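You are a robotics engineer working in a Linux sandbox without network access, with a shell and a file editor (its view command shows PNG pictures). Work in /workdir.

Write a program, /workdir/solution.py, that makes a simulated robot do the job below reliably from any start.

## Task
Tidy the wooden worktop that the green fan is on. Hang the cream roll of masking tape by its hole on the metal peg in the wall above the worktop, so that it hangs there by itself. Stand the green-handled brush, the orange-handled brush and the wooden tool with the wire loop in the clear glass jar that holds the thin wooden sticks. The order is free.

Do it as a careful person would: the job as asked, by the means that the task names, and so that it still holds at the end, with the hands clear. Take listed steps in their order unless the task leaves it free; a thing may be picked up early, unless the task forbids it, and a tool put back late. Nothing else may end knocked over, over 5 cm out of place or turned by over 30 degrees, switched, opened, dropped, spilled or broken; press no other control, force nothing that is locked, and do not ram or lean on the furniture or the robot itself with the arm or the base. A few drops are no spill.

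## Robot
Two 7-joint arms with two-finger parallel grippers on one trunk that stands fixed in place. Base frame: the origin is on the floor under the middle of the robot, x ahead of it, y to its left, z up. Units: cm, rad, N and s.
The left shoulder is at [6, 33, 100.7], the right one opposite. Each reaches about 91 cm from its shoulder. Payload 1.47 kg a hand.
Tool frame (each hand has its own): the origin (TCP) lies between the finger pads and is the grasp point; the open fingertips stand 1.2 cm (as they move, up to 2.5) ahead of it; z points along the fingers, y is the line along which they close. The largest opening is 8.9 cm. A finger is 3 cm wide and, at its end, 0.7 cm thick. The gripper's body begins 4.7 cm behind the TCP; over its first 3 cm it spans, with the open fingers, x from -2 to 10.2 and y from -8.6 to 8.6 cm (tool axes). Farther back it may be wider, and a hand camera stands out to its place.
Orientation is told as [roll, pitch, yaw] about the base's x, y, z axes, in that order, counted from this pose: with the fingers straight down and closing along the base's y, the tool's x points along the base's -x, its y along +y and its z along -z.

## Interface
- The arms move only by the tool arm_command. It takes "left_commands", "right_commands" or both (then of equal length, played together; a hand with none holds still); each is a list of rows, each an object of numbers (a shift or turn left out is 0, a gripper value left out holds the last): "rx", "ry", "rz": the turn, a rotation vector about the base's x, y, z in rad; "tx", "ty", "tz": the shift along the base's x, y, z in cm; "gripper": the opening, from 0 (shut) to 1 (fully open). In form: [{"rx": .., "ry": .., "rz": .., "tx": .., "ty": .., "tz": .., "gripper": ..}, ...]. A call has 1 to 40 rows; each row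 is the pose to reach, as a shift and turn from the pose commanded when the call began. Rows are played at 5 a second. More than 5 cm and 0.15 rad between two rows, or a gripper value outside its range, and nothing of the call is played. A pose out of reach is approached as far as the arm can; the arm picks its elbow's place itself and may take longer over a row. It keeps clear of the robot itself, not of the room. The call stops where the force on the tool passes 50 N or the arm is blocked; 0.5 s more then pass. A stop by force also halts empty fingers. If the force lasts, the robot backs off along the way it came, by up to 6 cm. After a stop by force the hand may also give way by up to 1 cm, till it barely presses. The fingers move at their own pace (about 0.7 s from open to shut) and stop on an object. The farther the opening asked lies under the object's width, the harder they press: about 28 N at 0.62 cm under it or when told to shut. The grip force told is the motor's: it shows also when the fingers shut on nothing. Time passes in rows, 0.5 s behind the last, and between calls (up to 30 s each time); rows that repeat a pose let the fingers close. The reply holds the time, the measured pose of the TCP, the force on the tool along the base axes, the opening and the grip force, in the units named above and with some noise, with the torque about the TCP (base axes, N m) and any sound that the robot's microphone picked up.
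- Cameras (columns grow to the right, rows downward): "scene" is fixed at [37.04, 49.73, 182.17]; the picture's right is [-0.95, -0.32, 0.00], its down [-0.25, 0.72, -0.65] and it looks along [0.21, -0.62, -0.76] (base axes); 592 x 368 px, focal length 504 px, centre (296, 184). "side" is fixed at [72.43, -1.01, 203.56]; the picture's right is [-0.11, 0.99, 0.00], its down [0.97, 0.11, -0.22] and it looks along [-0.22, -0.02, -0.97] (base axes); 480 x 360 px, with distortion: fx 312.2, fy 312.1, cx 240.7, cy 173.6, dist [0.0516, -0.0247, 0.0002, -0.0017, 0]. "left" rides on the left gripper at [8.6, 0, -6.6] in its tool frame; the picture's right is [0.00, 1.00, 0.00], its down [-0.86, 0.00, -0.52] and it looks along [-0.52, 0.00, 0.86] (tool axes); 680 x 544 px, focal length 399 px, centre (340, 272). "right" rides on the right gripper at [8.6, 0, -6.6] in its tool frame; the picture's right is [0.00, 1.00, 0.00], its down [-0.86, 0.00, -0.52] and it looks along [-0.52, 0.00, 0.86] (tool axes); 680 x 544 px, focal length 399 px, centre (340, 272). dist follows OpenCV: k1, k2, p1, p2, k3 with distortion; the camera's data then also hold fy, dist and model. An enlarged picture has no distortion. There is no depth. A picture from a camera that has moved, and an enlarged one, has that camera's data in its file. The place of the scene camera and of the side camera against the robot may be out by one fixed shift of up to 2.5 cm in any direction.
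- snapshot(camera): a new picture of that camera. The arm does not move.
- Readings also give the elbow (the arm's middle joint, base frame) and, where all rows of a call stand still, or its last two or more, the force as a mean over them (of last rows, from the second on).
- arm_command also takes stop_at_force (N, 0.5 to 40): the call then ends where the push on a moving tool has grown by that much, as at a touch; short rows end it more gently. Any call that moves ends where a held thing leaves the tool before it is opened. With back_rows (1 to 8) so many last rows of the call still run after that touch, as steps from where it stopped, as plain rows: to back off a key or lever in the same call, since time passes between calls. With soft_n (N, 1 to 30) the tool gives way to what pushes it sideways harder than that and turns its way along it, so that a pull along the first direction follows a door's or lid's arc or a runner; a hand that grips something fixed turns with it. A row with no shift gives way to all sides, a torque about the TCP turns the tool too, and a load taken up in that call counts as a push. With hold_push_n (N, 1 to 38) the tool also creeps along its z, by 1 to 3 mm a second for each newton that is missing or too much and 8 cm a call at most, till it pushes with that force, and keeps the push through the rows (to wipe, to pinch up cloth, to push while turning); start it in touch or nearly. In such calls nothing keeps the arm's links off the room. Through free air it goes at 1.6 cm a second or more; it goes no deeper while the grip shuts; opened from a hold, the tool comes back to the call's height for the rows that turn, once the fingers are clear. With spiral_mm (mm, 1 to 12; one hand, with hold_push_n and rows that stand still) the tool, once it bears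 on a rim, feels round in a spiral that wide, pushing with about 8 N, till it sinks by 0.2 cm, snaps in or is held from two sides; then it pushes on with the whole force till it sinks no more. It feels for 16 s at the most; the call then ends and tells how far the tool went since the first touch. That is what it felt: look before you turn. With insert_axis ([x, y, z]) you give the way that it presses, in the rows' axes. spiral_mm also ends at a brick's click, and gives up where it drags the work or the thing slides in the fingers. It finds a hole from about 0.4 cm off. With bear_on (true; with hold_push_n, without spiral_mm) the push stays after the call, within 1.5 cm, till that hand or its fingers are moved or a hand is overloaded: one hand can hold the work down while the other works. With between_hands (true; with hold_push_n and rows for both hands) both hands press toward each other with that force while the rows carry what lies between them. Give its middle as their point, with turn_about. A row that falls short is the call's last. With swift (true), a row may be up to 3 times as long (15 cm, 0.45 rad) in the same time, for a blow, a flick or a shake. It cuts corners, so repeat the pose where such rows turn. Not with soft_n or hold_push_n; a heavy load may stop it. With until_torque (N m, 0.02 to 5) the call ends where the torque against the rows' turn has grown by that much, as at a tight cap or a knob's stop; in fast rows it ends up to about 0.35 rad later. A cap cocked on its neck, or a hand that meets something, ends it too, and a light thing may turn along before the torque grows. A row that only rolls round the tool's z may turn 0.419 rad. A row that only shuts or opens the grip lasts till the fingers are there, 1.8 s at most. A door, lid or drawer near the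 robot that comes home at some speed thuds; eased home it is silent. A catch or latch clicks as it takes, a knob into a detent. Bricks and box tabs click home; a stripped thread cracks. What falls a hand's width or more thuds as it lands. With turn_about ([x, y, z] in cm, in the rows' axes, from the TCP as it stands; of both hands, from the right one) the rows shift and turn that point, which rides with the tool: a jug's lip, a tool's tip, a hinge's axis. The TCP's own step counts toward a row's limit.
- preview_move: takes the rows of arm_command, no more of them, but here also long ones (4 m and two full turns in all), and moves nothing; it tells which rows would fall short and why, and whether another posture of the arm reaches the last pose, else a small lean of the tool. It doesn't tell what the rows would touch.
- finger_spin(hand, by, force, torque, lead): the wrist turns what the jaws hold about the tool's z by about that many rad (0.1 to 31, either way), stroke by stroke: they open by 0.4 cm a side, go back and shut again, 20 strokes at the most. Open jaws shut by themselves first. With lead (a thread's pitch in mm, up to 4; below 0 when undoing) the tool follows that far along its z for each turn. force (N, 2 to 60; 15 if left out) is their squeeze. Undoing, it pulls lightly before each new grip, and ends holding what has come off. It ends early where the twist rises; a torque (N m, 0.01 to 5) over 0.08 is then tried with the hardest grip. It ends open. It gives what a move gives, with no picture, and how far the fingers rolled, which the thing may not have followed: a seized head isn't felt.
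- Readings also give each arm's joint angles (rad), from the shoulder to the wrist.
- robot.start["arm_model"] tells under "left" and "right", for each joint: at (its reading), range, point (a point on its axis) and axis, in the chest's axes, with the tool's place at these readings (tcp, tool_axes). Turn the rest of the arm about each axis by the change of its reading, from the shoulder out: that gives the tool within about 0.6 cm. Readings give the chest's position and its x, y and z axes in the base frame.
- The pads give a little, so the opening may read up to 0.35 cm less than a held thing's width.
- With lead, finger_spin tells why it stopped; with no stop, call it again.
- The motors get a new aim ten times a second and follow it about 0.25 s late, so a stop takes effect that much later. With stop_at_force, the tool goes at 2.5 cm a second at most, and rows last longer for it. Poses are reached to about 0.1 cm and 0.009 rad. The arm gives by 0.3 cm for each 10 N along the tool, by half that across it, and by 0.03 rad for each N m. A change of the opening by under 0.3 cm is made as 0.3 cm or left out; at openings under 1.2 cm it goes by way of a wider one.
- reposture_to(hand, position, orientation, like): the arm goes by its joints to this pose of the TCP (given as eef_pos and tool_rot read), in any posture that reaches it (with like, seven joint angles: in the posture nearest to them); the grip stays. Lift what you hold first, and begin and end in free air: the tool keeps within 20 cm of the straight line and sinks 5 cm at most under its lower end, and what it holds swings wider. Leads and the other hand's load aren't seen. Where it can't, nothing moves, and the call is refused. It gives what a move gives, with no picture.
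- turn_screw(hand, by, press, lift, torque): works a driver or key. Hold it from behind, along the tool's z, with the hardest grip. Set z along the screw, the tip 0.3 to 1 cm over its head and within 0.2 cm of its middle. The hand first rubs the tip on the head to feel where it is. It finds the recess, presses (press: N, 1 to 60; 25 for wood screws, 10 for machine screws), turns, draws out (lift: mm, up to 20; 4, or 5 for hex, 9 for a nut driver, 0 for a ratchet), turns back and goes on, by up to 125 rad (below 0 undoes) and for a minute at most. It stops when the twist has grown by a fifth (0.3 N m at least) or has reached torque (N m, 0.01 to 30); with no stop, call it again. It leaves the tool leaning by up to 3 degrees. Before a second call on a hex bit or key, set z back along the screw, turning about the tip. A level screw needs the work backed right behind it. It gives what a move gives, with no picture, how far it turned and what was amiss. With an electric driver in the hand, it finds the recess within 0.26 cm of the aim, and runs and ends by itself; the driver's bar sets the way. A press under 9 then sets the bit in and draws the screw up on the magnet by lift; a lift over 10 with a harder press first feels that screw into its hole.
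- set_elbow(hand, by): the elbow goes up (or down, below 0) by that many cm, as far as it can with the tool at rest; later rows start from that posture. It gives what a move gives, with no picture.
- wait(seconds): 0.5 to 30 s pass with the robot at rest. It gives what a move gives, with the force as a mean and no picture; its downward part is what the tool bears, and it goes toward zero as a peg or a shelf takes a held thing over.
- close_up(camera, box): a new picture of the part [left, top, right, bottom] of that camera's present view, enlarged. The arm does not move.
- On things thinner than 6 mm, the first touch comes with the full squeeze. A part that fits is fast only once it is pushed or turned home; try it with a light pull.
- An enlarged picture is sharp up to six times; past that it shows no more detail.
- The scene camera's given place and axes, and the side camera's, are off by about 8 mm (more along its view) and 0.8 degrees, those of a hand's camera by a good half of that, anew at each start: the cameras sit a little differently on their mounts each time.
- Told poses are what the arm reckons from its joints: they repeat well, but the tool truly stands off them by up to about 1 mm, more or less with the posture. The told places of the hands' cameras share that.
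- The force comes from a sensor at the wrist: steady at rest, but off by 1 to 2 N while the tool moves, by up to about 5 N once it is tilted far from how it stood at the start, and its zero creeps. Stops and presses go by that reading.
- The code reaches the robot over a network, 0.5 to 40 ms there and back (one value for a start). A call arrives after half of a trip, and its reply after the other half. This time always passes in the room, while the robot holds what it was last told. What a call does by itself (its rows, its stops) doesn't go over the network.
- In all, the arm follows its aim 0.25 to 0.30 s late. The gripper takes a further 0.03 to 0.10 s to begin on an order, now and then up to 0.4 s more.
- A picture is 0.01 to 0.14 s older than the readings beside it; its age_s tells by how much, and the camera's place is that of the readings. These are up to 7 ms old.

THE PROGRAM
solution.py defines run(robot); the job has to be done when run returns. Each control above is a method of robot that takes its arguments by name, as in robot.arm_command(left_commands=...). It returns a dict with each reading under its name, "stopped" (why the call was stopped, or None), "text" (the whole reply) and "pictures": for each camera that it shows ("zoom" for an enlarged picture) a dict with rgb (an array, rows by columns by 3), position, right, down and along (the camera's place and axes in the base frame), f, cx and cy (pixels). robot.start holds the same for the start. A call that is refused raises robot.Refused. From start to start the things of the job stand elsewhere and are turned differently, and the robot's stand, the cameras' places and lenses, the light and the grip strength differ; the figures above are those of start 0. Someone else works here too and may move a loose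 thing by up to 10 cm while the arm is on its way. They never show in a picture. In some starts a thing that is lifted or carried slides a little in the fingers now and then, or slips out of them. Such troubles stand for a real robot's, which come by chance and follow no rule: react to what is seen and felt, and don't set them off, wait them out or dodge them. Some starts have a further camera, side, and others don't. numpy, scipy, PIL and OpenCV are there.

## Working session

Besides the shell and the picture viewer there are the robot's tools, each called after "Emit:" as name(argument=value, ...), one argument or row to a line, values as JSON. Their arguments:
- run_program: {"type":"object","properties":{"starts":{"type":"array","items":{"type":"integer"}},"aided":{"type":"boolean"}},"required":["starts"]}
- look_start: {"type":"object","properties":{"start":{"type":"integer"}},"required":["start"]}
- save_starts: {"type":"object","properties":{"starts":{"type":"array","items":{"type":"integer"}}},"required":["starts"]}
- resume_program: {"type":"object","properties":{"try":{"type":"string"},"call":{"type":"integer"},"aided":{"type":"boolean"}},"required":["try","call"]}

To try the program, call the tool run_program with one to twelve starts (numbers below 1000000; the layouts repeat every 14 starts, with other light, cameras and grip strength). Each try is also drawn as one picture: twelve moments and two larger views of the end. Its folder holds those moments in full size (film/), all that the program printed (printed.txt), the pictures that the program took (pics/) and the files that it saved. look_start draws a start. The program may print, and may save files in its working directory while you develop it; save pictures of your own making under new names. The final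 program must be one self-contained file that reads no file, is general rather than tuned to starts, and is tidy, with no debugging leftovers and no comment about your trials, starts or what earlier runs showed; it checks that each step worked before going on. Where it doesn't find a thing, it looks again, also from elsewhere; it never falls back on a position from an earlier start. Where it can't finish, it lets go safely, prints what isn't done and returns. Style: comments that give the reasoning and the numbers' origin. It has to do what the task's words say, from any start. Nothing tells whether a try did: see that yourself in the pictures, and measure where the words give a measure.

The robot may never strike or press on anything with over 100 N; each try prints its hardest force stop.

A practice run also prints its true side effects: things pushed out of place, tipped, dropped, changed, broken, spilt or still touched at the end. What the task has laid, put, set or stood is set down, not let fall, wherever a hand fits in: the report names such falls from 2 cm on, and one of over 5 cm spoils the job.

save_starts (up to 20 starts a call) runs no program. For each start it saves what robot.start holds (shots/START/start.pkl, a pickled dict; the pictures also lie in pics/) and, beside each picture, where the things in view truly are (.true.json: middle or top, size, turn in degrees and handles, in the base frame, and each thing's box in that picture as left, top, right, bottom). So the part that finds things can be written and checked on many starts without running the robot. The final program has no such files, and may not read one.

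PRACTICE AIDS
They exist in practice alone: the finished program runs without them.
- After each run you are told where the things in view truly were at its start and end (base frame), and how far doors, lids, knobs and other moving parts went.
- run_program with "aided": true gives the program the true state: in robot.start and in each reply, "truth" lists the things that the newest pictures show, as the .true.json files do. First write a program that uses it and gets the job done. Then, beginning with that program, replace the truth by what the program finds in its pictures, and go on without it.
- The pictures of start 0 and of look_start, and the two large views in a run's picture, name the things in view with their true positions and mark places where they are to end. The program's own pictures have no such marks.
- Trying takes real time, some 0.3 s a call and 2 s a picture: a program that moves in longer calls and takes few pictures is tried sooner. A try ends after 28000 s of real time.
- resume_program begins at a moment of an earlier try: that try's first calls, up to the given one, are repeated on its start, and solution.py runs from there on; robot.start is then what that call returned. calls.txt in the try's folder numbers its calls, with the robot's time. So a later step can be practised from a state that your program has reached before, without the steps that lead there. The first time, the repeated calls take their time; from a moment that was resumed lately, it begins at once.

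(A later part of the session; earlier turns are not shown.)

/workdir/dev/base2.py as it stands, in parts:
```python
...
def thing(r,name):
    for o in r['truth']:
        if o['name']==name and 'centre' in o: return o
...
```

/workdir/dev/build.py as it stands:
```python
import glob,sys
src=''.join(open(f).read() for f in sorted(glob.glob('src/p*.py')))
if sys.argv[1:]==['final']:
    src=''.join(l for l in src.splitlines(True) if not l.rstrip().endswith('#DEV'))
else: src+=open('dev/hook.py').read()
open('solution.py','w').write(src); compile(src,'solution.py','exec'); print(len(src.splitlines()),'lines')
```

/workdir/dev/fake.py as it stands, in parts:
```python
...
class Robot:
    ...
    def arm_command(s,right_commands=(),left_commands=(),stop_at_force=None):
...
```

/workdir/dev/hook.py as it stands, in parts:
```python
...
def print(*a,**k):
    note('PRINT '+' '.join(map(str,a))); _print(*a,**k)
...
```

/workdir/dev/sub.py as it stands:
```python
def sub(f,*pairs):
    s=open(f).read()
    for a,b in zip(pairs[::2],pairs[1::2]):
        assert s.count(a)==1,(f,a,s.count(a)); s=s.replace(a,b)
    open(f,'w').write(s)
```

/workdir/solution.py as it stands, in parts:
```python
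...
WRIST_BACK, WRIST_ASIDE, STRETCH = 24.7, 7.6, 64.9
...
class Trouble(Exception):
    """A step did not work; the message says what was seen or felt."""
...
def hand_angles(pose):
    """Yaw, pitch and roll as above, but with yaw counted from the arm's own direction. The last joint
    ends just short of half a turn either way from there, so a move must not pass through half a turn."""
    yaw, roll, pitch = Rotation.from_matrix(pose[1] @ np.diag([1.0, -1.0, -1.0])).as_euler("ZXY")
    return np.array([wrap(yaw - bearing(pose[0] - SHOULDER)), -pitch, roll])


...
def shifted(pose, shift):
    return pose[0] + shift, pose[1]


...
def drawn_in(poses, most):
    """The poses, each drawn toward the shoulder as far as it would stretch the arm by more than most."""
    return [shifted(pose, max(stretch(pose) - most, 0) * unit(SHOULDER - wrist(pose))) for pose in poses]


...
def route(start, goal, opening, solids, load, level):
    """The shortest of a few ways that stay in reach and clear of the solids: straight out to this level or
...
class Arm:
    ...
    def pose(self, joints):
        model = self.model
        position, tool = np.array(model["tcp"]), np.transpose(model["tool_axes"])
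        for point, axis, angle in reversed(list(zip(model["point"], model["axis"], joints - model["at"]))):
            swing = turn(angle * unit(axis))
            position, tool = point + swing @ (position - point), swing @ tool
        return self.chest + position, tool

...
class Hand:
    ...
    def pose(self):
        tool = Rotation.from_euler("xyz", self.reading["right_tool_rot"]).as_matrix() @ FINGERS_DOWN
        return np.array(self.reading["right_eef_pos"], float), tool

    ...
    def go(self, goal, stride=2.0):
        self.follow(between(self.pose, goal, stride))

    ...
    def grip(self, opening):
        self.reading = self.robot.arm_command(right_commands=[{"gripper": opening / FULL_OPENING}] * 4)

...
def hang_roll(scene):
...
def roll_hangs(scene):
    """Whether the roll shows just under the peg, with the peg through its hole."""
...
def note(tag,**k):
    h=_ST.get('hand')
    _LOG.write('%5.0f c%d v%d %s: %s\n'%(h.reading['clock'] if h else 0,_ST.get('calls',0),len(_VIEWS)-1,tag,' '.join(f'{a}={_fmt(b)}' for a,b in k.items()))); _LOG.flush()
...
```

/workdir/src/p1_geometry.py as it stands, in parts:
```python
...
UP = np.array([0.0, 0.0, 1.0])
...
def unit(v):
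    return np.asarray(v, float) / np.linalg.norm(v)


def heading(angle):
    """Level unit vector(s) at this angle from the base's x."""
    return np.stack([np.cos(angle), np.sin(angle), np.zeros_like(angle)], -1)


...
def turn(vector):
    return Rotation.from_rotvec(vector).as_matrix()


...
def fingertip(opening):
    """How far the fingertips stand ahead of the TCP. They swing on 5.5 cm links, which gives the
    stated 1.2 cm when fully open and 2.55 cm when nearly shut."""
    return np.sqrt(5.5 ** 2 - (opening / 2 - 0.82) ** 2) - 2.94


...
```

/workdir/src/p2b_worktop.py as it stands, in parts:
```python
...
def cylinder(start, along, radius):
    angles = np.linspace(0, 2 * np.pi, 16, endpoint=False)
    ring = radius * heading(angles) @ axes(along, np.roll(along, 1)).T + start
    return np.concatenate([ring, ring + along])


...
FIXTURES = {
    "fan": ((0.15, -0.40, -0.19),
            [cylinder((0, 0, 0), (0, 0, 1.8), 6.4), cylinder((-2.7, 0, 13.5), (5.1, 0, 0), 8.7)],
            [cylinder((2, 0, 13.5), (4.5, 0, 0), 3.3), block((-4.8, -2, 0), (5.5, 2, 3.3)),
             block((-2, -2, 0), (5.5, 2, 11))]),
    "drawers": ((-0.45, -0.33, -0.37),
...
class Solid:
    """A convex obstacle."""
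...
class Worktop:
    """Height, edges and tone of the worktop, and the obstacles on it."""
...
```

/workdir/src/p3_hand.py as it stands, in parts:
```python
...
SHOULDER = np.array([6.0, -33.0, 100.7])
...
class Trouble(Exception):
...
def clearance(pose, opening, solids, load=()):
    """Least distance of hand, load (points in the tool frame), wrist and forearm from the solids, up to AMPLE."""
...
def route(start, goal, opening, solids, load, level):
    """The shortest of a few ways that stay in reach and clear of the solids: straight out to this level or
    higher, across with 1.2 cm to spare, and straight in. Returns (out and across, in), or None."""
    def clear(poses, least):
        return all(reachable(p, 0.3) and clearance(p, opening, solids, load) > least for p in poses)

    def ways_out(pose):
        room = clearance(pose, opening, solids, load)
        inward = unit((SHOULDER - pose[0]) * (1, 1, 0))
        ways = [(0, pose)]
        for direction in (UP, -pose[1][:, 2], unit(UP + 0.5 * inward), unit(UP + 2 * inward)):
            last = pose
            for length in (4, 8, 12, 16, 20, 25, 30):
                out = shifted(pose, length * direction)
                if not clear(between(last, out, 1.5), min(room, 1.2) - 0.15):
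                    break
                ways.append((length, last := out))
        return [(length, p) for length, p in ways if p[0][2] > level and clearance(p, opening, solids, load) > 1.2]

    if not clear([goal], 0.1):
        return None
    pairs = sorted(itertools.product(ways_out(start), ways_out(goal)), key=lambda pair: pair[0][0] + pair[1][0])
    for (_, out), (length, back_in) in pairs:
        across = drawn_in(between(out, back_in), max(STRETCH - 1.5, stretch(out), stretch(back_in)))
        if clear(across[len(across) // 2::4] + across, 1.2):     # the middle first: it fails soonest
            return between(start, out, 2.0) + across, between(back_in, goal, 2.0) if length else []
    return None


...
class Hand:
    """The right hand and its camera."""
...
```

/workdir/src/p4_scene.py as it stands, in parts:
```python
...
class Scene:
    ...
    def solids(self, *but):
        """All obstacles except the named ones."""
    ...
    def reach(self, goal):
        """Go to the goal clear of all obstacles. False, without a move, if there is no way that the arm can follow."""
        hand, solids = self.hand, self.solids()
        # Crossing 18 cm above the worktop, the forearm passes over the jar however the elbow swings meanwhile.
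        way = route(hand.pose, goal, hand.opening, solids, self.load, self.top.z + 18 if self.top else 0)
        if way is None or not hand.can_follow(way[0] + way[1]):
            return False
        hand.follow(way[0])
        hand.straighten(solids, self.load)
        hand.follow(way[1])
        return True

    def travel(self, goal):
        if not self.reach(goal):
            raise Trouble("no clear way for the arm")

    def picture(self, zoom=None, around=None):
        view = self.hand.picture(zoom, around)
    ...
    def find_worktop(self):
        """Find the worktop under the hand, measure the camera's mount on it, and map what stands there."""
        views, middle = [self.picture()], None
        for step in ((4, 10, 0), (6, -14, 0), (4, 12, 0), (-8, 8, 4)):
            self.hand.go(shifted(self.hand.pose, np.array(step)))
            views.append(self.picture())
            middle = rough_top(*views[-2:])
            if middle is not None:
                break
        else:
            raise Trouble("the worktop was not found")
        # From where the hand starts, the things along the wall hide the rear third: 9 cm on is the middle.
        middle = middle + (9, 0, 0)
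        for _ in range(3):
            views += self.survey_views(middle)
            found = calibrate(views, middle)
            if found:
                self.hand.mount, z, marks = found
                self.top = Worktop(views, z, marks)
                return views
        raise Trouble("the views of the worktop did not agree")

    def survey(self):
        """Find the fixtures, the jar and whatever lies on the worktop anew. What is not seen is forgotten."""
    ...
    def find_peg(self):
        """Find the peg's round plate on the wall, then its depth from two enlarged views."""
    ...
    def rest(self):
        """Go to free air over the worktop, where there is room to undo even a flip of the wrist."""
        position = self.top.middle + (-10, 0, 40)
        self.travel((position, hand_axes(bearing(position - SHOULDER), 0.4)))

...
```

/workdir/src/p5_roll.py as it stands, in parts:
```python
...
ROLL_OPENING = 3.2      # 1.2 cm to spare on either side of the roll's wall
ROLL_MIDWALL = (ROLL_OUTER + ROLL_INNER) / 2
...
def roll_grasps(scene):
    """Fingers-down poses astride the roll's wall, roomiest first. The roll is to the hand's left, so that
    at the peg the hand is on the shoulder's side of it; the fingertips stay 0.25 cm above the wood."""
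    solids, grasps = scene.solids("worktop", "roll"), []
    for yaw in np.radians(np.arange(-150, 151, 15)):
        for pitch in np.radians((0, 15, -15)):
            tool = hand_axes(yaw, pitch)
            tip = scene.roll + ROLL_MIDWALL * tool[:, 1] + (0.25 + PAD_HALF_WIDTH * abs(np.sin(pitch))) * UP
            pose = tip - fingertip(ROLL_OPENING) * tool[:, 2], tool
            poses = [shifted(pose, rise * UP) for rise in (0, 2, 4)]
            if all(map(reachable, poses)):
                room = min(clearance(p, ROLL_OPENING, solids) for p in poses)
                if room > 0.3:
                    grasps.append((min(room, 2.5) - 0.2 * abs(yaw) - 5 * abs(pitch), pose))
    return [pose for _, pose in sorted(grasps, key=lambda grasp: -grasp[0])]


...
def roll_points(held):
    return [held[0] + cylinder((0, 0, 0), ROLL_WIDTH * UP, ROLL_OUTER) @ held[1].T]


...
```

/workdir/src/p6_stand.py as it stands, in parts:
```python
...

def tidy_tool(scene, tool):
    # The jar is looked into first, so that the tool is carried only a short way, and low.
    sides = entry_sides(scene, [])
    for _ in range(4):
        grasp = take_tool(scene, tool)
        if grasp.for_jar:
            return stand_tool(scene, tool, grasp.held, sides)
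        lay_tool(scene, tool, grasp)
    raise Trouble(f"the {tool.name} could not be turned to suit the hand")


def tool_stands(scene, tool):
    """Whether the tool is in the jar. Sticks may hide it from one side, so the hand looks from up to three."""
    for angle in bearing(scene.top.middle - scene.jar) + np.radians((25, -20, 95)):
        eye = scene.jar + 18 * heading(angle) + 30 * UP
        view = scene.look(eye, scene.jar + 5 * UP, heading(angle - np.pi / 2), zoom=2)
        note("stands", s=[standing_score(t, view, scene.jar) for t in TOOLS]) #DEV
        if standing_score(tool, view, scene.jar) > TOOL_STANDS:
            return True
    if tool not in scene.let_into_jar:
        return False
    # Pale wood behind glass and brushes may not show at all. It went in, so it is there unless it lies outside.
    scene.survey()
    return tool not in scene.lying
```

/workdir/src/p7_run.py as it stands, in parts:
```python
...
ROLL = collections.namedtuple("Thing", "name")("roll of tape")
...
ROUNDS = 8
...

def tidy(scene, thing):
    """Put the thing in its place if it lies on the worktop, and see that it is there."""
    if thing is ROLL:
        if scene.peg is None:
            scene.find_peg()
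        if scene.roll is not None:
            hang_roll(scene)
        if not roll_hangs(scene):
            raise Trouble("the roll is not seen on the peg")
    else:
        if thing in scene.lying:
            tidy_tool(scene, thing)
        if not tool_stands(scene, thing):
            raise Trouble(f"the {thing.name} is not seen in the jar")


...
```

```bash
cd /workdir && cat > dev/t.py <<'EOF'
exec(open('dev/sub.py').read())
sub('src/p4_scene.py',
'''            self.hand.go(shifted(self.hand.pose, np.array(step)))
''','''            self.hand.go(*drawn_in([shifted(self.hand.pose, np.array(step))], STRETCH - 2))
''')
sub('src/p6_stand.py',
'''def tool_stands(scene, tool):
    """Whether the tool is in the jar. Sticks may hide it from one side, so the hand looks from up to three."""
''','''def shows_in_jar(scene, tool):
    """Whether the tool is seen in the jar. Sticks may hide it from one side, so the hand looks from up to three."""
''',
'''            return True
    if tool not in scene.let_into_jar:
        return False
    # Pale wood behind glass and brushes may not show at all. It went in, so it is there unless it lies outside.
    scene.survey()
    return tool not in scene.lying
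''','''            return True
    return False
''',
'''def tidy_tool(scene, tool):
''','''def carry_to_jar(scene, tool):
''')
sub('src/p7_run.py',
'''def tidy(scene, thing):
    """Put the thing in its place if it lies on the worktop, and see that it is there."""
    if thing is ROLL:
        if scene.peg is None:
            scene.find_peg()
        if scene.roll is not None:
            hang_roll(scene)
        if not roll_hangs(scene):
            raise Trouble("the roll is not seen on the peg")
    else:
        if thing in scene.lying:
            tidy_tool(scene, thing)
        if not tool_stands(scene, thing):
            raise Trouble(f"the {thing.name} is not seen in the jar")
''','''def tidy_roll(scene):
    """Hang the roll up if it lies on the worktop, and see that it hangs."""
    if scene.peg is None:
        scene.find_peg()
    if scene.roll is not None:
        hang_roll(scene)
    if not roll_hangs(scene):
        raise Trouble("the roll is not seen on the peg")


def tidy_tool(scene, tool):
    """Stand the tool in the jar if it lies on the worktop, and see that it stands there."""
    if tool in scene.lying:
        if tool in scene.let_into_jar and shows_in_jar(scene, tool):
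            del scene.lying[tool]       # what was taken for it outside is something else
            return
        carry_to_jar(scene, tool)
    if shows_in_jar(scene, tool):
        return
    if tool not in scene.let_into_jar:
        raise Trouble(f"the {tool.name} is not seen in the jar")
    # Pale wood behind glass and brushes may not show at all. It went in, so it is there unless it lies outside.
    scene.survey()
    if tool in scene.lying:
        raise Trouble(f"the {tool.name} lies outside the jar")
''',
'''                tidy(scene, thing)
''','''                if thing is ROLL:
                    tidy_roll(scene)
                else:
                    tidy_tool(scene, thing)
''')
EOF
python dev/t.py && cat > dev/faults2.py <<'EOF'


# ---- injected roll drops (development only) ----
THINGS=[ROLL]; ROUNDS=7
_travel=Scene.travel
def travel(scene,goal):
    if not (scene.load and scene.roll is None): return _travel(scene,goal)
    n=_ST['n']=_ST.get('n',-1)+1
    fr=[0.12,0.22,0.32,0.45,0.6,0.8]
    if n>=len(fr): return _travel(scene,goal)
    hand=scene.hand
    way=route(hand.pose,goal,hand.opening,scene.solids(),scene.load,scene.top.z+18)[0]
    k=next(i for i,p in enumerate(way) if np.linalg.norm((p[0]-hand.pose[0])[:2])>0.5)
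    k=k+int(fr[n]*(len(way)-k))
    rows=hand.rows(way[:k+3])
    rows[k]['gripper']=0.3
    hand.reading=hand.robot.arm_command(right_commands=rows)
    note('PRINT inject drop',fr=fr[n],at=way[k+1][0]-scene.jar,ang=np.degrees(hand_angles(way[k+1])))
    hand.grip(0)
    raise Trouble('injected')
Scene.travel=travel
EOF
python dev/build.py && cat dev/faults2.py >> solution.py && python -m py_compile solution.py
```

```text
1617 lines
```

Emit:
run_program(
  starts=[9,1039,1025],
  aided=true,
)

```text
start 9: the program ran to its end; ended at 330 s after 167 calls; force stops 0; side effects: tape is still touched; tape was dropped, not set down; picture: runs/019_start9/film.png
truly, at the start (base frame, cm): masking tape roll middle [53.8, -22.0, 87.9], turned -90.0 degrees; wall peg top [81.5, 5.0, 127.5], turned -90.0 degrees; worn green brush middle [36.5, -9.6, 87.3], turned -173.0 degrees; stick jar top [49.8, -41.0, 87.5], turned -90.0 degrees; worn orange brush middle [54.7, -5.1, 87.3], turned 77.0 degrees; wire loop tool middle [55.8, -32.9, 87.4], turned 18.0 degrees; tap spout middle [71.7, 42.5, 113.0], turned to 0.0 degrees (shut 0.0, open 60.0)
truly, at the end (base frame, cm): masking tape roll middle [65.5, -15.4, 91.1], turned -50.0 degrees; wall peg top [81.5, 5.0, 127.5], turned -90.0 degrees; worn green brush middle [36.5, -9.6, 87.3], turned -173.0 degrees; stick jar top [49.8, -41.0, 87.5], turned -90.0 degrees; worn orange brush middle [54.7, -5.1, 87.3], turned 77.0 degrees; wire loop tool middle [55.8, -32.9, 87.4], turned 18.0 degrees; fan switch middle [64.2, -4.3, 89.6], slid to 0.0 (shut 0.0, open 1.4); small drying fan middle [68.0, -5.0, 98.0], turned -90.0 degrees; fan rotor middle [67.8, -5.0, 100.5], turned to -0.0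 degrees (shut 0.0, open 360.0); small rings drawer middle [70.5, -29.7, 93.6], slid to 0.0 (shut 0.0, open 8.5); small hooks drawer middle [70.5, -29.7, 88.8], slid to 0.0 (shut 0.0, open 8.5); small drying fan cord middle [80.1, -15.9, 90.4]; small beads drawer middle [70.5, -36.5, 93.6], slid to 0.0 (shut 0.0, open 8.5); small bases drawer middle [70.5, -36.5, 88.8], slid to 0.0 (shut 0.0, open 8.5); findings chest middle [71.0, -36.5, 91.9], turned -90.0 degrees; small drying fan plug middle [83.8, -19.0, 103.0], turned -90.0 degrees
truly, parts that move: tap spout turns from 0 (shut) to 60 (open) degrees: 0 at the start, 0 to 0 on the way, 0 at the end; fan rotor turns from 0 (shut) to 360 (open) degrees: -0 at the start, -0 to -0 on the way, -0 at the end; fan switch slides from 0 (shut) to 14 (open) mm: 0 at the start, 0 to 0 on the way, 0 at the end; dial turns from 0 (shut) to 355 (open) degrees: 0 at the start, 0 to 0 on the way, 0 at the end; small rings drawer slides from 0 (shut) to 85 (open) mm: 0 at the start, 0 to 0 on the way, 0 at the end; small beads drawer slides from 0 (shut) to 85 (open) mm: 0 at the start, 0 to 0 on the way, 0 at the end; small bells drawer slides from 0 (shut) to 85 (open) mm: 0 at the start, 0 to 0 on the way, 0 at the end; small hooks drawer slides from 0 (shut) to 85 (open) mm: 0 at the start, 0 to 0 on the way, 0 at the end
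Setback with the roll of tape: the roll is no longer where it was seen
Setback with the roll of tape: injected
Setback with the roll of tape: injected
EXC TypeError("'NoneType' object is not subscriptable")

start 1039: the program ran to its end; ended at 508 s after 269 calls; force stops 0; side effects: none; picture: runs/019_start1039/film.png
truly, at the start (base frame, cm): masking tape roll middle [53.8, -22.0, 87.9], turned -90.0 degrees; wall peg top [81.5, 5.0, 127.5], turned -90.0 degrees; worn green brush middle [36.4, 6.2, 87.3], turned -177.0 degrees; stick jar top [49.8, -41.0, 87.5], turned -90.0 degrees; worn orange brush middle [64.1, 7.6, 87.3], turned 168.0 degrees; wire loop tool middle [59.2, -37.9, 87.4], turned 70.0 degrees
truly, at the end (base frame, cm): masking tape roll middle [76.6, -23.8, 91.7], turned 172.0 degrees; wall peg top [81.5, 5.0, 127.5], turned -90.0 degrees; worn green brush middle [36.4, 6.2, 87.3], turned -177.0 degrees; stick jar top [49.8, -41.0, 87.5], turned -90.0 degrees; worn orange brush middle [64.1, 7.6, 87.3], turned 168.0 degrees; wire loop tool middle [59.2, -37.9, 87.4], turned 70.0 degrees; fan rotor middle [67.8, -5.0, 100.5], turned to -0.0 degrees (shut 0.0, open 360.0); wooden dowel middle [48.7, -40.8, 94.4], turned -158.0 degrees; wooden dowel middle [48.9, -41.3, 94.3], turned -162.0 degrees; wooden dowel middle [49.3, -42.6, 95.0], turned -156.0 degrees; wooden dowel middle [50.2, -42.1, 94.4], turned -39.0 degrees; stick jar middle [49.8, -41.0, 92.3], turned -90.0 degrees; small drying fan middle [68.0, -5.0, 98.0], turned -90.0 degrees; small rings drawer middle [70.5, -29.7, 93.6], slid to 0.0 (shut 0.0, open 8.5); wooden bead middle [67.3, -35.6, 93.1], turned -90.0 degrees; dial middle [37.0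, -43.0, 91.8], turned to 0.0 degrees (shut 0.0, open 355.0)
truly, parts that move: fan rotor turns from 0 (shut) to 360 (open) degrees: -0 at the start, -0 to -0 on the way, -0 at the end; fan switch slides from 0 (shut) to 14 (open) mm: 0 at the start, 0 to 0 on the way, 0 at the end; dial turns from 0 (shut) to 355 (open) degrees: 0 at the start, 0 to 0 on the way, 0 at the end; small rings drawer slides from 0 (shut) to 85 (open) mm: 0 at the start, 0 to 0 on the way, 0 at the end; tap spout turns from 0 (shut) to 60 (open) degrees: 0 at the start, 0 to 0 on the way, 0 at the end; small beads drawer slides from 0 (shut) to 85 (open) mm: 0 at the start, 0 to 0 on the way, 0 at the end; small bells drawer slides from 0 (shut) to 85 (open) mm: 0 at the start, 0 to 0 on the way, 0 at the end; small hooks drawer slides from 0 (shut) to 85 (open) mm: 0 at the start, 0 to 0 on the way, 0 at the end
Setback with the roll of tape: injected
Setback with the roll of tape: the roll is not seen on the peg
Setback with the roll of tape: the roll is not seen on the peg
Setback with the roll of tape: the roll is not seen on the peg
Setback with the roll of tape: the roll is not seen on the peg
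Setback with the roll of tape: the roll is not seen on the peg
Setback with the roll of tape: the roll is not seen on the peg
Not done: the roll of tape is not seen in its place.

start 1025: the program ran to its end; ended at 533 s after 276 calls; force stops 0; side effects: tape was dropped, not set down; picture: runs/019_start1025/film.png
truly, at the start (base frame, cm): masking tape roll middle [53.8, -22.0, 87.9], turned -90.0 degrees; wall peg top [81.5, 5.0, 127.5], turned -90.0 degrees; worn green brush middle [36.4, 6.2, 87.3], turned -177.0 degrees; stick jar top [49.8, -41.0, 87.5], turned -90.0 degrees; worn orange brush middle [64.1, 7.6, 87.3], turned 168.0 degrees; wire loop tool middle [59.2, -37.9, 87.4], turned 70.0 degrees; tap spout middle [71.7, 42.5, 113.0], turned to 0.0 degrees (shut 0.0, open 60.0)
truly, at the end (base frame, cm): masking tape roll middle [77.5, -13.7, 88.6], turned -94.0 degrees; wall peg top [81.5, 5.0, 127.5], turned -90.0 degrees; worn green brush middle [36.4, 6.2, 87.3], turned -177.0 degrees; stick jar top [49.8, -41.0, 87.5], turned -90.0 degrees; worn orange brush middle [64.1, 7.6, 87.3], turned 168.0 degrees; wire loop tool middle [59.2, -37.9, 87.4], turned 70.0 degrees; fan rotor middle [67.8, -5.0, 100.5], turned to -0.0 degrees (shut 0.0, open 360.0); wooden dowel middle [48.7, -40.8, 94.4], turned -159.0 degrees; wooden dowel middle [48.9, -41.3, 94.3], turned -162.0 degrees; wooden dowel middle [49.3, -42.7, 95.0], turned -156.0 degrees; tap spout middle [71.7, 42.5, 113.0], turned to 0.0 degrees (shut 0.0, open 60.0); wooden dowel middle [50.2, -42.1, 94.4], turned -39.0 degrees; stick jar middle [49.8, -41.0, 92.3], turned -90.0 degrees; small drying fan middle [68.0, -5.0, 98.0], turned -90.0 degrees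; small rings drawer middle [70.5, -29.7, 93.6], slid to 0.0 (shut 0.0, open 8.5); dial middle [37.0, -43.0, 91.8], turned to 0.0 degrees (shut 0.0, open 355.0)
truly, parts that move: tap spout turns from 0 (shut) to 60 (open) degrees: 0 at the start, 0 to 0 on the way, 0 at the end; fan rotor turns from 0 (shut) to 360 (open) degrees: -0 at the start, -0 to -0 on the way, -0 at the end; fan switch slides from 0 (shut) to 14 (open) mm: 0 at the start, 0 to 0 on the way, 0 at the end; small rings drawer slides from 0 (shut) to 85 (open) mm: 0 at the start, 0 to 0 on the way, 0 at the end; dial turns from 0 (shut) to 355 (open) degrees: 0 at the start, 0 to 0 on the way, 0 at the end; small beads drawer slides from 0 (shut) to 85 (open) mm: 0 at the start, 0 to 0 on the way, 0 at the end; small bells drawer slides from 0 (shut) to 85 (open) mm: 0 at the start, 0 to 0 on the way, 0 at the end; small hooks drawer slides from 0 (shut) to 85 (open) mm: 0 at the start, 0 to 0 on the way, 0 at the end
Setback with the roll of tape: injected
Setback with the roll of tape: injected
Setback with the roll of tape: injected
Setback with the roll of tape: injected
Setback with the roll of tape: injected
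Setback with the roll of tape: the hand cannot get at the roll
Setback with the roll of tape: the hand cannot get at the roll
Not done: the roll of tape is not seen in its place.
```

```bash
cd /workdir && for s in 9 1039 1025; do echo "== $s"; sed 's/ j=.*//' runs/019_start$s/log.txt | grep "inject drop\|truth moved\|survey\|grip\|roll held\|EXC\|roll look\|STOP" | cut -c1-150; done; grep -A14 EXCEPTION runs/019_start9/log.txt | cut -c1-200
```

```text
== 9
   36 c24 v6 survey: roll=[53.84,-22.3,86.92] rs=0.87 wire=[50.36,-35.1,87.37] gree=[28.79,-10.61,87.21] oran=[56.66,2.45,87.21]
   98 c52 v14    truth moved roll: to=[45.4,-21.1,87.9] by=[-8.4,0.9,0.0] yaw=-88.00 tilt=0
   98 c52 v14 roll look: roll=[45.24,-21.25,86.92] s=0.23
  132 c74 v20 survey: roll=[45.39,-21.4,86.92] rs=0.88 wire=[50.36,-35.12,87.37] gree=[28.76,-10.65,87.21] oran=[56.68,2.45,87.21]
  165 c85 v23 roll look: roll=[45.34,-21.3,86.92] s=0.66
  170 c87 v23 grip: w=0.84
  172 c89 v24 roll held: s=0.33 xz=[-0.29,2.17] tip=-1.60 k=0.91 w=0.84
  177 c90 v24 PRINT inject drop: fr=0.12 at=[1.39,21.0,25.32] ang=[-13.79,19.64,-0.09]
  178 c92 v25    truth moved roll: to=[52.0,-23.9,87.9] by=[6.6,-2.4,-2.6] yaw=-79.00 tilt=0
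  212 c114 v30 survey: roll=[52.04,-24.15,86.92] rs=0.88 wire=[50.34,-35.04,87.37] gree=[28.67,-10.67,87.21] oran=[56.69,2.47,87.21]
  245 c125 v33 roll look: roll=[51.99,-24.05,86.92] s=0.68
  251 c127 v33 grip: w=0.84
  252 c129 v34 roll held: s=0.42 xz=[-0.17,2.19] tip=-2.03 k=0.91 w=0.84
  258 c130 v34 PRINT inject drop: fr=0.22 at=[6.17,22.54,27.01] ang=[-44.62,28.01,0.0]
  259 c132 v35    truth moved roll: to=[65.6,-14.8,88.9] by=[13.6,9.5,-1.5] yaw=-42.00 tilt=168
  288 c152 v40 survey: roll=[65.79,-15.2,86.92] rs=0.61 wire=[50.35,-35.08,87.37] gree=[28.67,-10.62,87.21] oran=[56.69,2.43,87.21]
  322 c163 v43 roll look: roll=[65.69,-14.95,86.92] s=0.47
  328 c165 v43 grip: w=0.84
  330 c167 v44 roll held: s=0.26 xz=[-0.19,1.69] tip=4.18 k=0.89 w=0.84
  330 c167 v44 EXCEPTION: tb=Traceback (most recent call last):
== 1039
   32 c24 v6 survey: roll=[53.9,-21.88,87.1] rs=0.87 wire=[57.45,-43.29,87.55] gree=[28.51,5.78,87.39] oran=[56.46,9.33,87.39]
   93 c51 v14 roll look: roll=[53.9,-21.98,87.1] s=0.68
   99 c53 v14 grip: w=0.84
  101 c55 v15 roll held: s=0.41 xz=[0.0,2.15] tip=-1.28 k=0.91 w=0.84
  106 c56 v15 PRINT inject drop: fr=0.12 at=[6.22,21.04,25.25] ang=[-35.98,19.94,0.18]
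  108 c58 v16    truth moved roll: to=[76.5,-23.8,91.8] by=[22.6,-1.7,1.3] yaw=172.00 tilt=90
  142 c80 v21 survey: roll=None rs=0.25 wire=[57.46,-43.31,87.55] gree=[28.44,5.77,87.39] oran=[56.48,9.34,87.39]
  211 c115 v31 survey: roll=None rs=0.29 wire=[57.36,-43.28,87.55] gree=[28.41,5.75,87.39] oran=[56.41,9.28,87.39]
  274 c148 v41 survey: roll=None rs=0.25 wire=[57.38,-43.3,87.55] gree=[28.43,5.73,87.39] oran=[56.45,9.32,87.39]
  342 c183 v51 survey: roll=None rs=0.25 wire=[57.43,-43.31,87.55] gree=[28.47,5.77,87.39] oran=[56.47,9.33,87.39]
  408 c218 v61 survey: roll=None rs=0.28 wire=[57.38,-43.27,87.55] gree=[28.42,5.76,87.39] oran=[56.4,9.33,87.39]
  472 c252 v71 survey: roll=None rs=0.25 wire=[57.42,-43.29,87.55] gree=[28.41,5.78,87.39] oran=[56.45,9.33,87.39]
== 1025
   32 c24 v6 survey: roll=[53.7,-22.08,87.17] rs=0.87 wire=[57.15,-43.43,87.62] gree=[28.45,5.67,87.46] oran=[56.44,9.02,87.46]
   93 c51 v14 roll look: roll=[53.75,-22.38,87.17] s=0.68
   98 c53 v14 grip: w=0.85
  100 c55 v15 roll held: s=0.39 xz=[-0.36,2.26] tip=-1.59 k=0.90 w=0.85
  105 c56 v15 PRINT inject drop: fr=0.12 at=[5.22,21.23,25.04] ang=[-49.02,18.39,-0.09]
  106 c58 v16    truth moved roll: to=[60.8,-15.4,87.9] by=[7.2,6.5,-2.5] yaw=-5.00 tilt=180
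  140 c80 v21 survey: roll=[60.75,-15.53,87.17] rs=0.86 wire=[57.15,-43.42,87.62] gree=[28.46,5.68,87.46] oran=[56.39,9.05,87.46]
  177 c91 v24 roll look: roll=[60.65,-15.78,87.17] s=0.57
  182 c93 v24 grip: w=0.85
  184 c95 v25 roll held: s=0.29 xz=[-0.5,3.03] tip=4.30 k=0.94 w=0.85
  188 c96 v25 PRINT inject drop: fr=0.22 at=[-0.27,23.24,19.59] ang=[-109.4,0.11,0.0]
  190 c98 v26    truth moved roll: to=[51.0,-17.9,87.9] by=[-9.5,-2.7,-2.6] yaw=5.00 tilt=180
  224 c119 v31 survey: roll=[50.95,-18.03,87.17] rs=0.86 wire=[57.07,-43.46,87.62] gree=[28.46,5.7,87.46] oran=[56.34,9.03,87.46]
  255 c130 v34 roll look: roll=[51.05,-18.23,87.17] s=0.63
  260 c132 v34 grip: w=0.85
  262 c134 v35 roll held: s=0.40 xz=[-0.26,2.17] tip=-1.52 k=0.90 w=0.85
  267 c135 v35 PRINT inject drop: fr=0.32 at=[9.25,27.41,28.22] ang=[-18.41,34.55,-0.07]
  269 c137 v36    truth moved roll: to=[62.4,-17.7,87.9] by=[11.5,0.4,-2.6] yaw=73.00 tilt=0
  297 c157 v41 survey: roll=[62.35,-17.78,87.17] rs=0.87 wire=[57.11,-43.43,87.62] gree=[28.44,5.69,87.46] oran=[56.41,9.07,87.46]
  330 c168 v44 roll look: roll=[62.25,-18.08,87.17] s=0.65
  336 c170 v44 grip: w=0.85
  338 c172 v45 roll held: s=0.33 xz=[-0.39,2.48] tip=-0.75 k=0.92 w=0.85
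  343 c173 v45 PRINT inject drop: fr=0.45 at=[7.2,27.44,26.96] ang=[-81.17,28.32,0.0]
  344 c175 v46    truth moved roll: to=[56.4,-16.5,87.9] by=[-5.8,1.0,-2.6] yaw=-164.00 tilt=180
  378 c196 v51 survey: roll=[56.35,-16.63,87.17] rs=0.88 wire=[57.13,-43.4,87.62] gree=[28.44,5.7,87.46] oran=[56.39,9.04,87.46]
  408 c207 v54 roll look: roll=[56.5,-16.83,87.17] s=0.63
  413 c209 v54 grip: w=0.85
  415 c211 v55 roll held: s=0.44 xz=[0.01,2.24] tip=-1.01 k=0.89 w=0.85
  421 c212 v55 PRINT inject drop: fr=0.60 at=[16.74,34.21,32.94] ang=[-22.26,59.33,-0.0]
  423 c214 v56    truth moved roll: to=[77.5,-13.7,88.6] by=[21.1,2.9,-1.8] yaw=-94.00 tilt=8
  454 c236 v61 survey: roll=[77.35,-13.93,87.17] rs=0.71 wire=[57.07,-43.45,87.62] gree=[28.46,5.69,87.46] oran=[56.36,9.04,87.46]
  507 c265 v69 survey: roll=[77.4,-13.88,87.17] rs=0.66 wire=[57.08,-43.36,87.62] gree=[28.46,5.71,87.46] oran=[56.37,9.05,87.46]
  330 c167 v44 EXCEPTION: tb=Traceback (most recent call last):
  File "solution.py", line 1613, in run
    try: _run(_Proxy(robot))
         ~~~~^^^^^^^^^^^^^^^
  File "solution.py", line 1543, in run
    tidy_roll(scene)
    ~~~~~~~~~^^^^^^^
  File "solution.py", line 1497, in tidy_roll
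    hang_roll(scene)
    ~~~~~~~~~^^^^^^^
  File "solution.py", line 1149, in hang_roll
    scene.travel(shifted(threading_pose(scene.peg, held), back))
    ~~~~~~~~~~~~^^^^^^^^^^^^^^^^^^^^^^^^^^^^^^^^^^^^^^^^^^^^^^^^
  File "solution.py", line 1629, in travel
    way=route(hand.pose,goal,hand.opening,scene.solids(),scene.load,scene.top.z+18)[0]
```

```bash
cd /workdir && cat > dev/t_rollmap.py <<'EOF'
import sys; sys.argv,args=sys.argv[:1],sys.argv[1:]
exec(open('dev/fake.py').read().split("if __name__")[0])
def world(jx,jy):
    jar=np.array([jx,jy,87.0]); robot=Robot(0)
    W=Worktop.__new__(Worktop); W.z=87.0; W.low=jar[:2]+(-22.8,-8); W.high=jar[:2]+(34.7,51.8)
    W.solids={k:[Solid(p+jar+(*at,0)) for p in FIXTURES[k][1]+FIXTURES[k][2]] for k,at in (('fan',(18.2,36)),('drawers',(21.6,4.45)),('timer',(-12.8,-2.1)))}
    s=Scene(Hand(robot)); s.top=W; s.jar=jar; s.peg=jar+(35.1,46,40.05); return s,robot
Hand.straighten=lambda *a:None
Scene.picture=lambda s,*a,**k:None
def feel(s,goal,force,stride=0.15):
    who=traceback.extract_stack()[-2].name
    s.go(goal); return who=='set_down' or (who in('hang_roll','thread_roll') and force==2.5)
Hand.feel=feel
def rih(scene):
    position,tool=scene.taken_at[0]; p=np.arcsin(np.clip(tool[2,0],-1,1))
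    frame=turn((0,-p,0))@np.diag([1.0,-1,-1]); assert abs((tool@frame)[2,2]-1)<1e-3,(tool@frame)
    foot=(position-ROLL_MIDWALL*tool[:,1]); foot[2]=87
    tip=position+fingertip(ROLL_OPENING)*tool[:,2]; foot[:2]=(tip-ROLL_MIDWALL*0.9*tool[:,1])[:2]
    held=(foot-position)@tool,frame; scene.load=roll_points(held); return held
roll_in_hand=rih; roll_in_place=lambda s:True
def trial(jx,jy,dx,dy):
    s,robot=world(jx,jy); s.roll=s.jar+(dx,dy,0)
    ring=cylinder(s.roll,1.9*UP,4.87)
    if min(x.clearance(np.vstack([ring,s.roll[None]+UP])) for x in s.solids('roll','worktop','plug','bench'))<0: return ' '
    s.rest()
    n=[0]; so=s.shut_on
    def cnt(*a): n[0]+=1; return so(*a)
    s.shut_on=cnt
    try: hang_roll(s); return '.' if n[0]==1 else str(n[0])
    except Trouble as t: return {'the hand cannot':'G','no clear way fo':'R','the peg is out ':'P'}.get(str(t)[:15],'?')
jx,jy=map(float,args[:2])
print('jar',jx,jy,' rows dx from 29.5 down, cols dy 48..-4 step 4')
for dx in (29.5,26,22,18,14,10,6,0,-6,-12,-18):
    print('%5.1f '%dx+' '.join(trial(jx,jy,dx,dy) for dy in range(48,-5,-4)),flush=True)
EOF
(timeout 550 python dev/t_rollmap.py 54.8 -41 > dev/o1.txt 2>&1 &) ; timeout 550 python dev/t_rollmap.py 44.8 -51 > dev/o2.txt 2>&1; sleep 5; cat dev/o1.txt dev/o2.txt
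```

```text
jar 54.8 -41.0  rows dx from 29.5 down, cols dy 48..-4 step 4
 29.5 G G G G G G G G            
 26.0 G G       G G G            
 22.0 G G       G G .            
 18.0 G G       G . R            
src/p3_hand.py:176: UserWarning: Gimbal lock detected. Setting third angle to zero since it is not possible to uniquely determine all angles.
  self.reading = self.robot.arm_command(right_commands=self.rows(poses[first:first + 24]), **options)
src/p3_hand.py:220: UserWarning: Gimbal lock detected. Setting third angle to zero since it is not possible to uniquely determine all angles.
  self.reading = self.robot.arm_command(right_commands=[{"gripper": opening / FULL_OPENING}] * 4)
 14.0 . R       . . .            
 10.0 . .       . . . .   .      
  6.0 . . . . . . . . . . R      
  0.0 . . . . . . . . . . .      
 -6.0 . . . . . . . . . . .      
-12.0 . . . . . . . . . . .      
-18.0 . . . . . . . . . . .      
jar 44.8 -51.0  rows dx from 29.5 down, cols dy 48..-4 step 4
 29.5 G G G G G G G G            
 26.0 G G       G G G            
 22.0 R G       G G .            
src/p3_hand.py:176: UserWarning: Gimbal lock detected. Setting third angle to zero since it is not possible to uniquely determine all angles.
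  self.reading = self.robot.arm_command(right_commands=self.rows(poses[first:first + 24]), **options)
src/p3_hand.py:220: UserWarning: Gimbal lock detected. Setting third angle to zero since it is not possible to uniquely determine all angles.
  self.reading = self.robot.arm_command(right_commands=[{"gripper": opening / FULL_OPENING}] * 4)
 18.0 R G       G R .            
 14.0 . R       . . .            
 10.0 . .       . . . .   .      
  6.0 . . . . . . . . . . .      
  0.0 . . . . . . . . . . .      
 -6.0 . . . . . . . . . . .      
-12.0 . . . . . . . . . . .      
-18.0 . . . . . . . . . . .      
```

```bash
cd /workdir && cat > dev/t.py <<'EOF'
exec(open('dev/sub.py').read())
sub('src/p3_hand.py',
'''    def ways_out(pose):
        room = clearance(pose, opening, solids, load)
        inward = unit((SHOULDER - pose[0]) * (1, 1, 0))
        ways = [(0, pose)]
        for direction in (UP, -pose[1][:, 2], unit(UP + 0.5 * inward), unit(UP + 2 * inward)):
            last = pose
            for length in (4, 8, 12, 16, 20, 25, 30):
                out = shifted(pose, length * direction)
''','''    def ways_along(pose, directions):
        room, ways = clearance(pose, opening, solids, load), [(0, pose)]
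        for direction in directions:
            last = pose
            for length in (4, 8, 12, 16, 20, 25, 30, 40):
                out = shifted(pose, length * unit(direction))
''',
'''    if not clear([goal], 0.1):
''','''    def ways_out(pose):
        """Up, back along the fingers or toward the shoulder; from under an overhang, slanting to any side."""
        inward = unit((SHOULDER - pose[0]) * (1, 1, 0))
        return (ways_along(pose, (UP, -pose[1][:, 2], UP + 0.5 * inward, UP + 2 * inward))
                or ways_along(pose, UP + np.vstack([slant * heading(np.arange(12) * np.pi / 6) for slant in (0.3, 1.5)])))

    if not clear([goal], 0.1):
''')
sub('src/p5_roll.py','np.radians((0, 15, -15))','np.radians((0, 15, -15, 30, -30))')
EOF
python dev/t.py; (timeout 570 python -W ignore dev/t_rollmap.py 54.8 -41 > dev/o1.txt 2>&1 &) ; timeout 570 python -W ignore dev/t_rollmap.py 44.8 -51 > dev/o2.txt 2>&1; sleep 5; cat dev/o1.txt dev/o2.txt
```

```text
jar 54.8 -41.0  rows dx from 29.5 down, cols dy 48..-4 step 4
 29.5 G G G G G G G G            
 26.0 G G       G G G            
 22.0 G G       G G .            
 18.0 G G       G . .            
 14.0 . .       P . .            
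 10.0 . .       . . . .   .      
  6.0 . . . . . . . . . . .      
  0.0 . . . . . . . . . . .      
 -6.0 . . . . . . . . . . .      
-12.0 . . . . . . . . . . .      
-18.0 . . . . . . . . . . .      
jar 44.8 -51.0  rows dx from 29.5 down, cols dy 48..-4 step 4
 29.5 G G G G G G G G            
 26.0 G G       G G G            
 22.0 . R       G G .            
 18.0 . R       G . .            
 14.0 . .       . . .            
 10.0 . .       . . . .   .      
  6.0 . . . . . . . . . . .      
  0.0 . . . . . . . . . . .      
 -6.0 . . . . . . . . . . .      
-12.0 . . . . . . . . . . .      
-18.0 . . . . . . . . . . .      
```

```bash
cd /workdir && python - <<'EOF'
exec(open('dev/sub.py').read())
sub('src/p5_roll.py','np.radians((0, 15, -15, 30, -30))','np.radians((0, 15, -15))')
sub('src/p3_hand.py','''        return (ways_along(pose, (UP, -pose[1][:, 2], UP + 0.5 * inward, UP + 2 * inward))
                or ways_along(pose, UP + np.vstack([slant * heading(np.arange(12) * np.pi / 6) for slant in (0.3, 1.5)])))
''','''        all_round = heading(np.radians(np.arange(0, 360, 30)))
        return (ways_along(pose, (UP, -pose[1][:, 2], UP + 0.5 * inward, UP + 2 * inward))
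                or ways_along(pose, [*(UP + 0.3 * all_round), *(UP + 1.5 * all_round)]))
''')
EOF
python dev/build.py && timeout 500 python -W ignore dev/fake.py 1 3 7 10
```

```text
1622 lines
1 rows 1554 (311 s) compute 13 s
3 rows 1544 (309 s) compute 11 s
7 rows 1585 (317 s) compute 11 s
10 rows 1216 (243 s) compute 7 s
```

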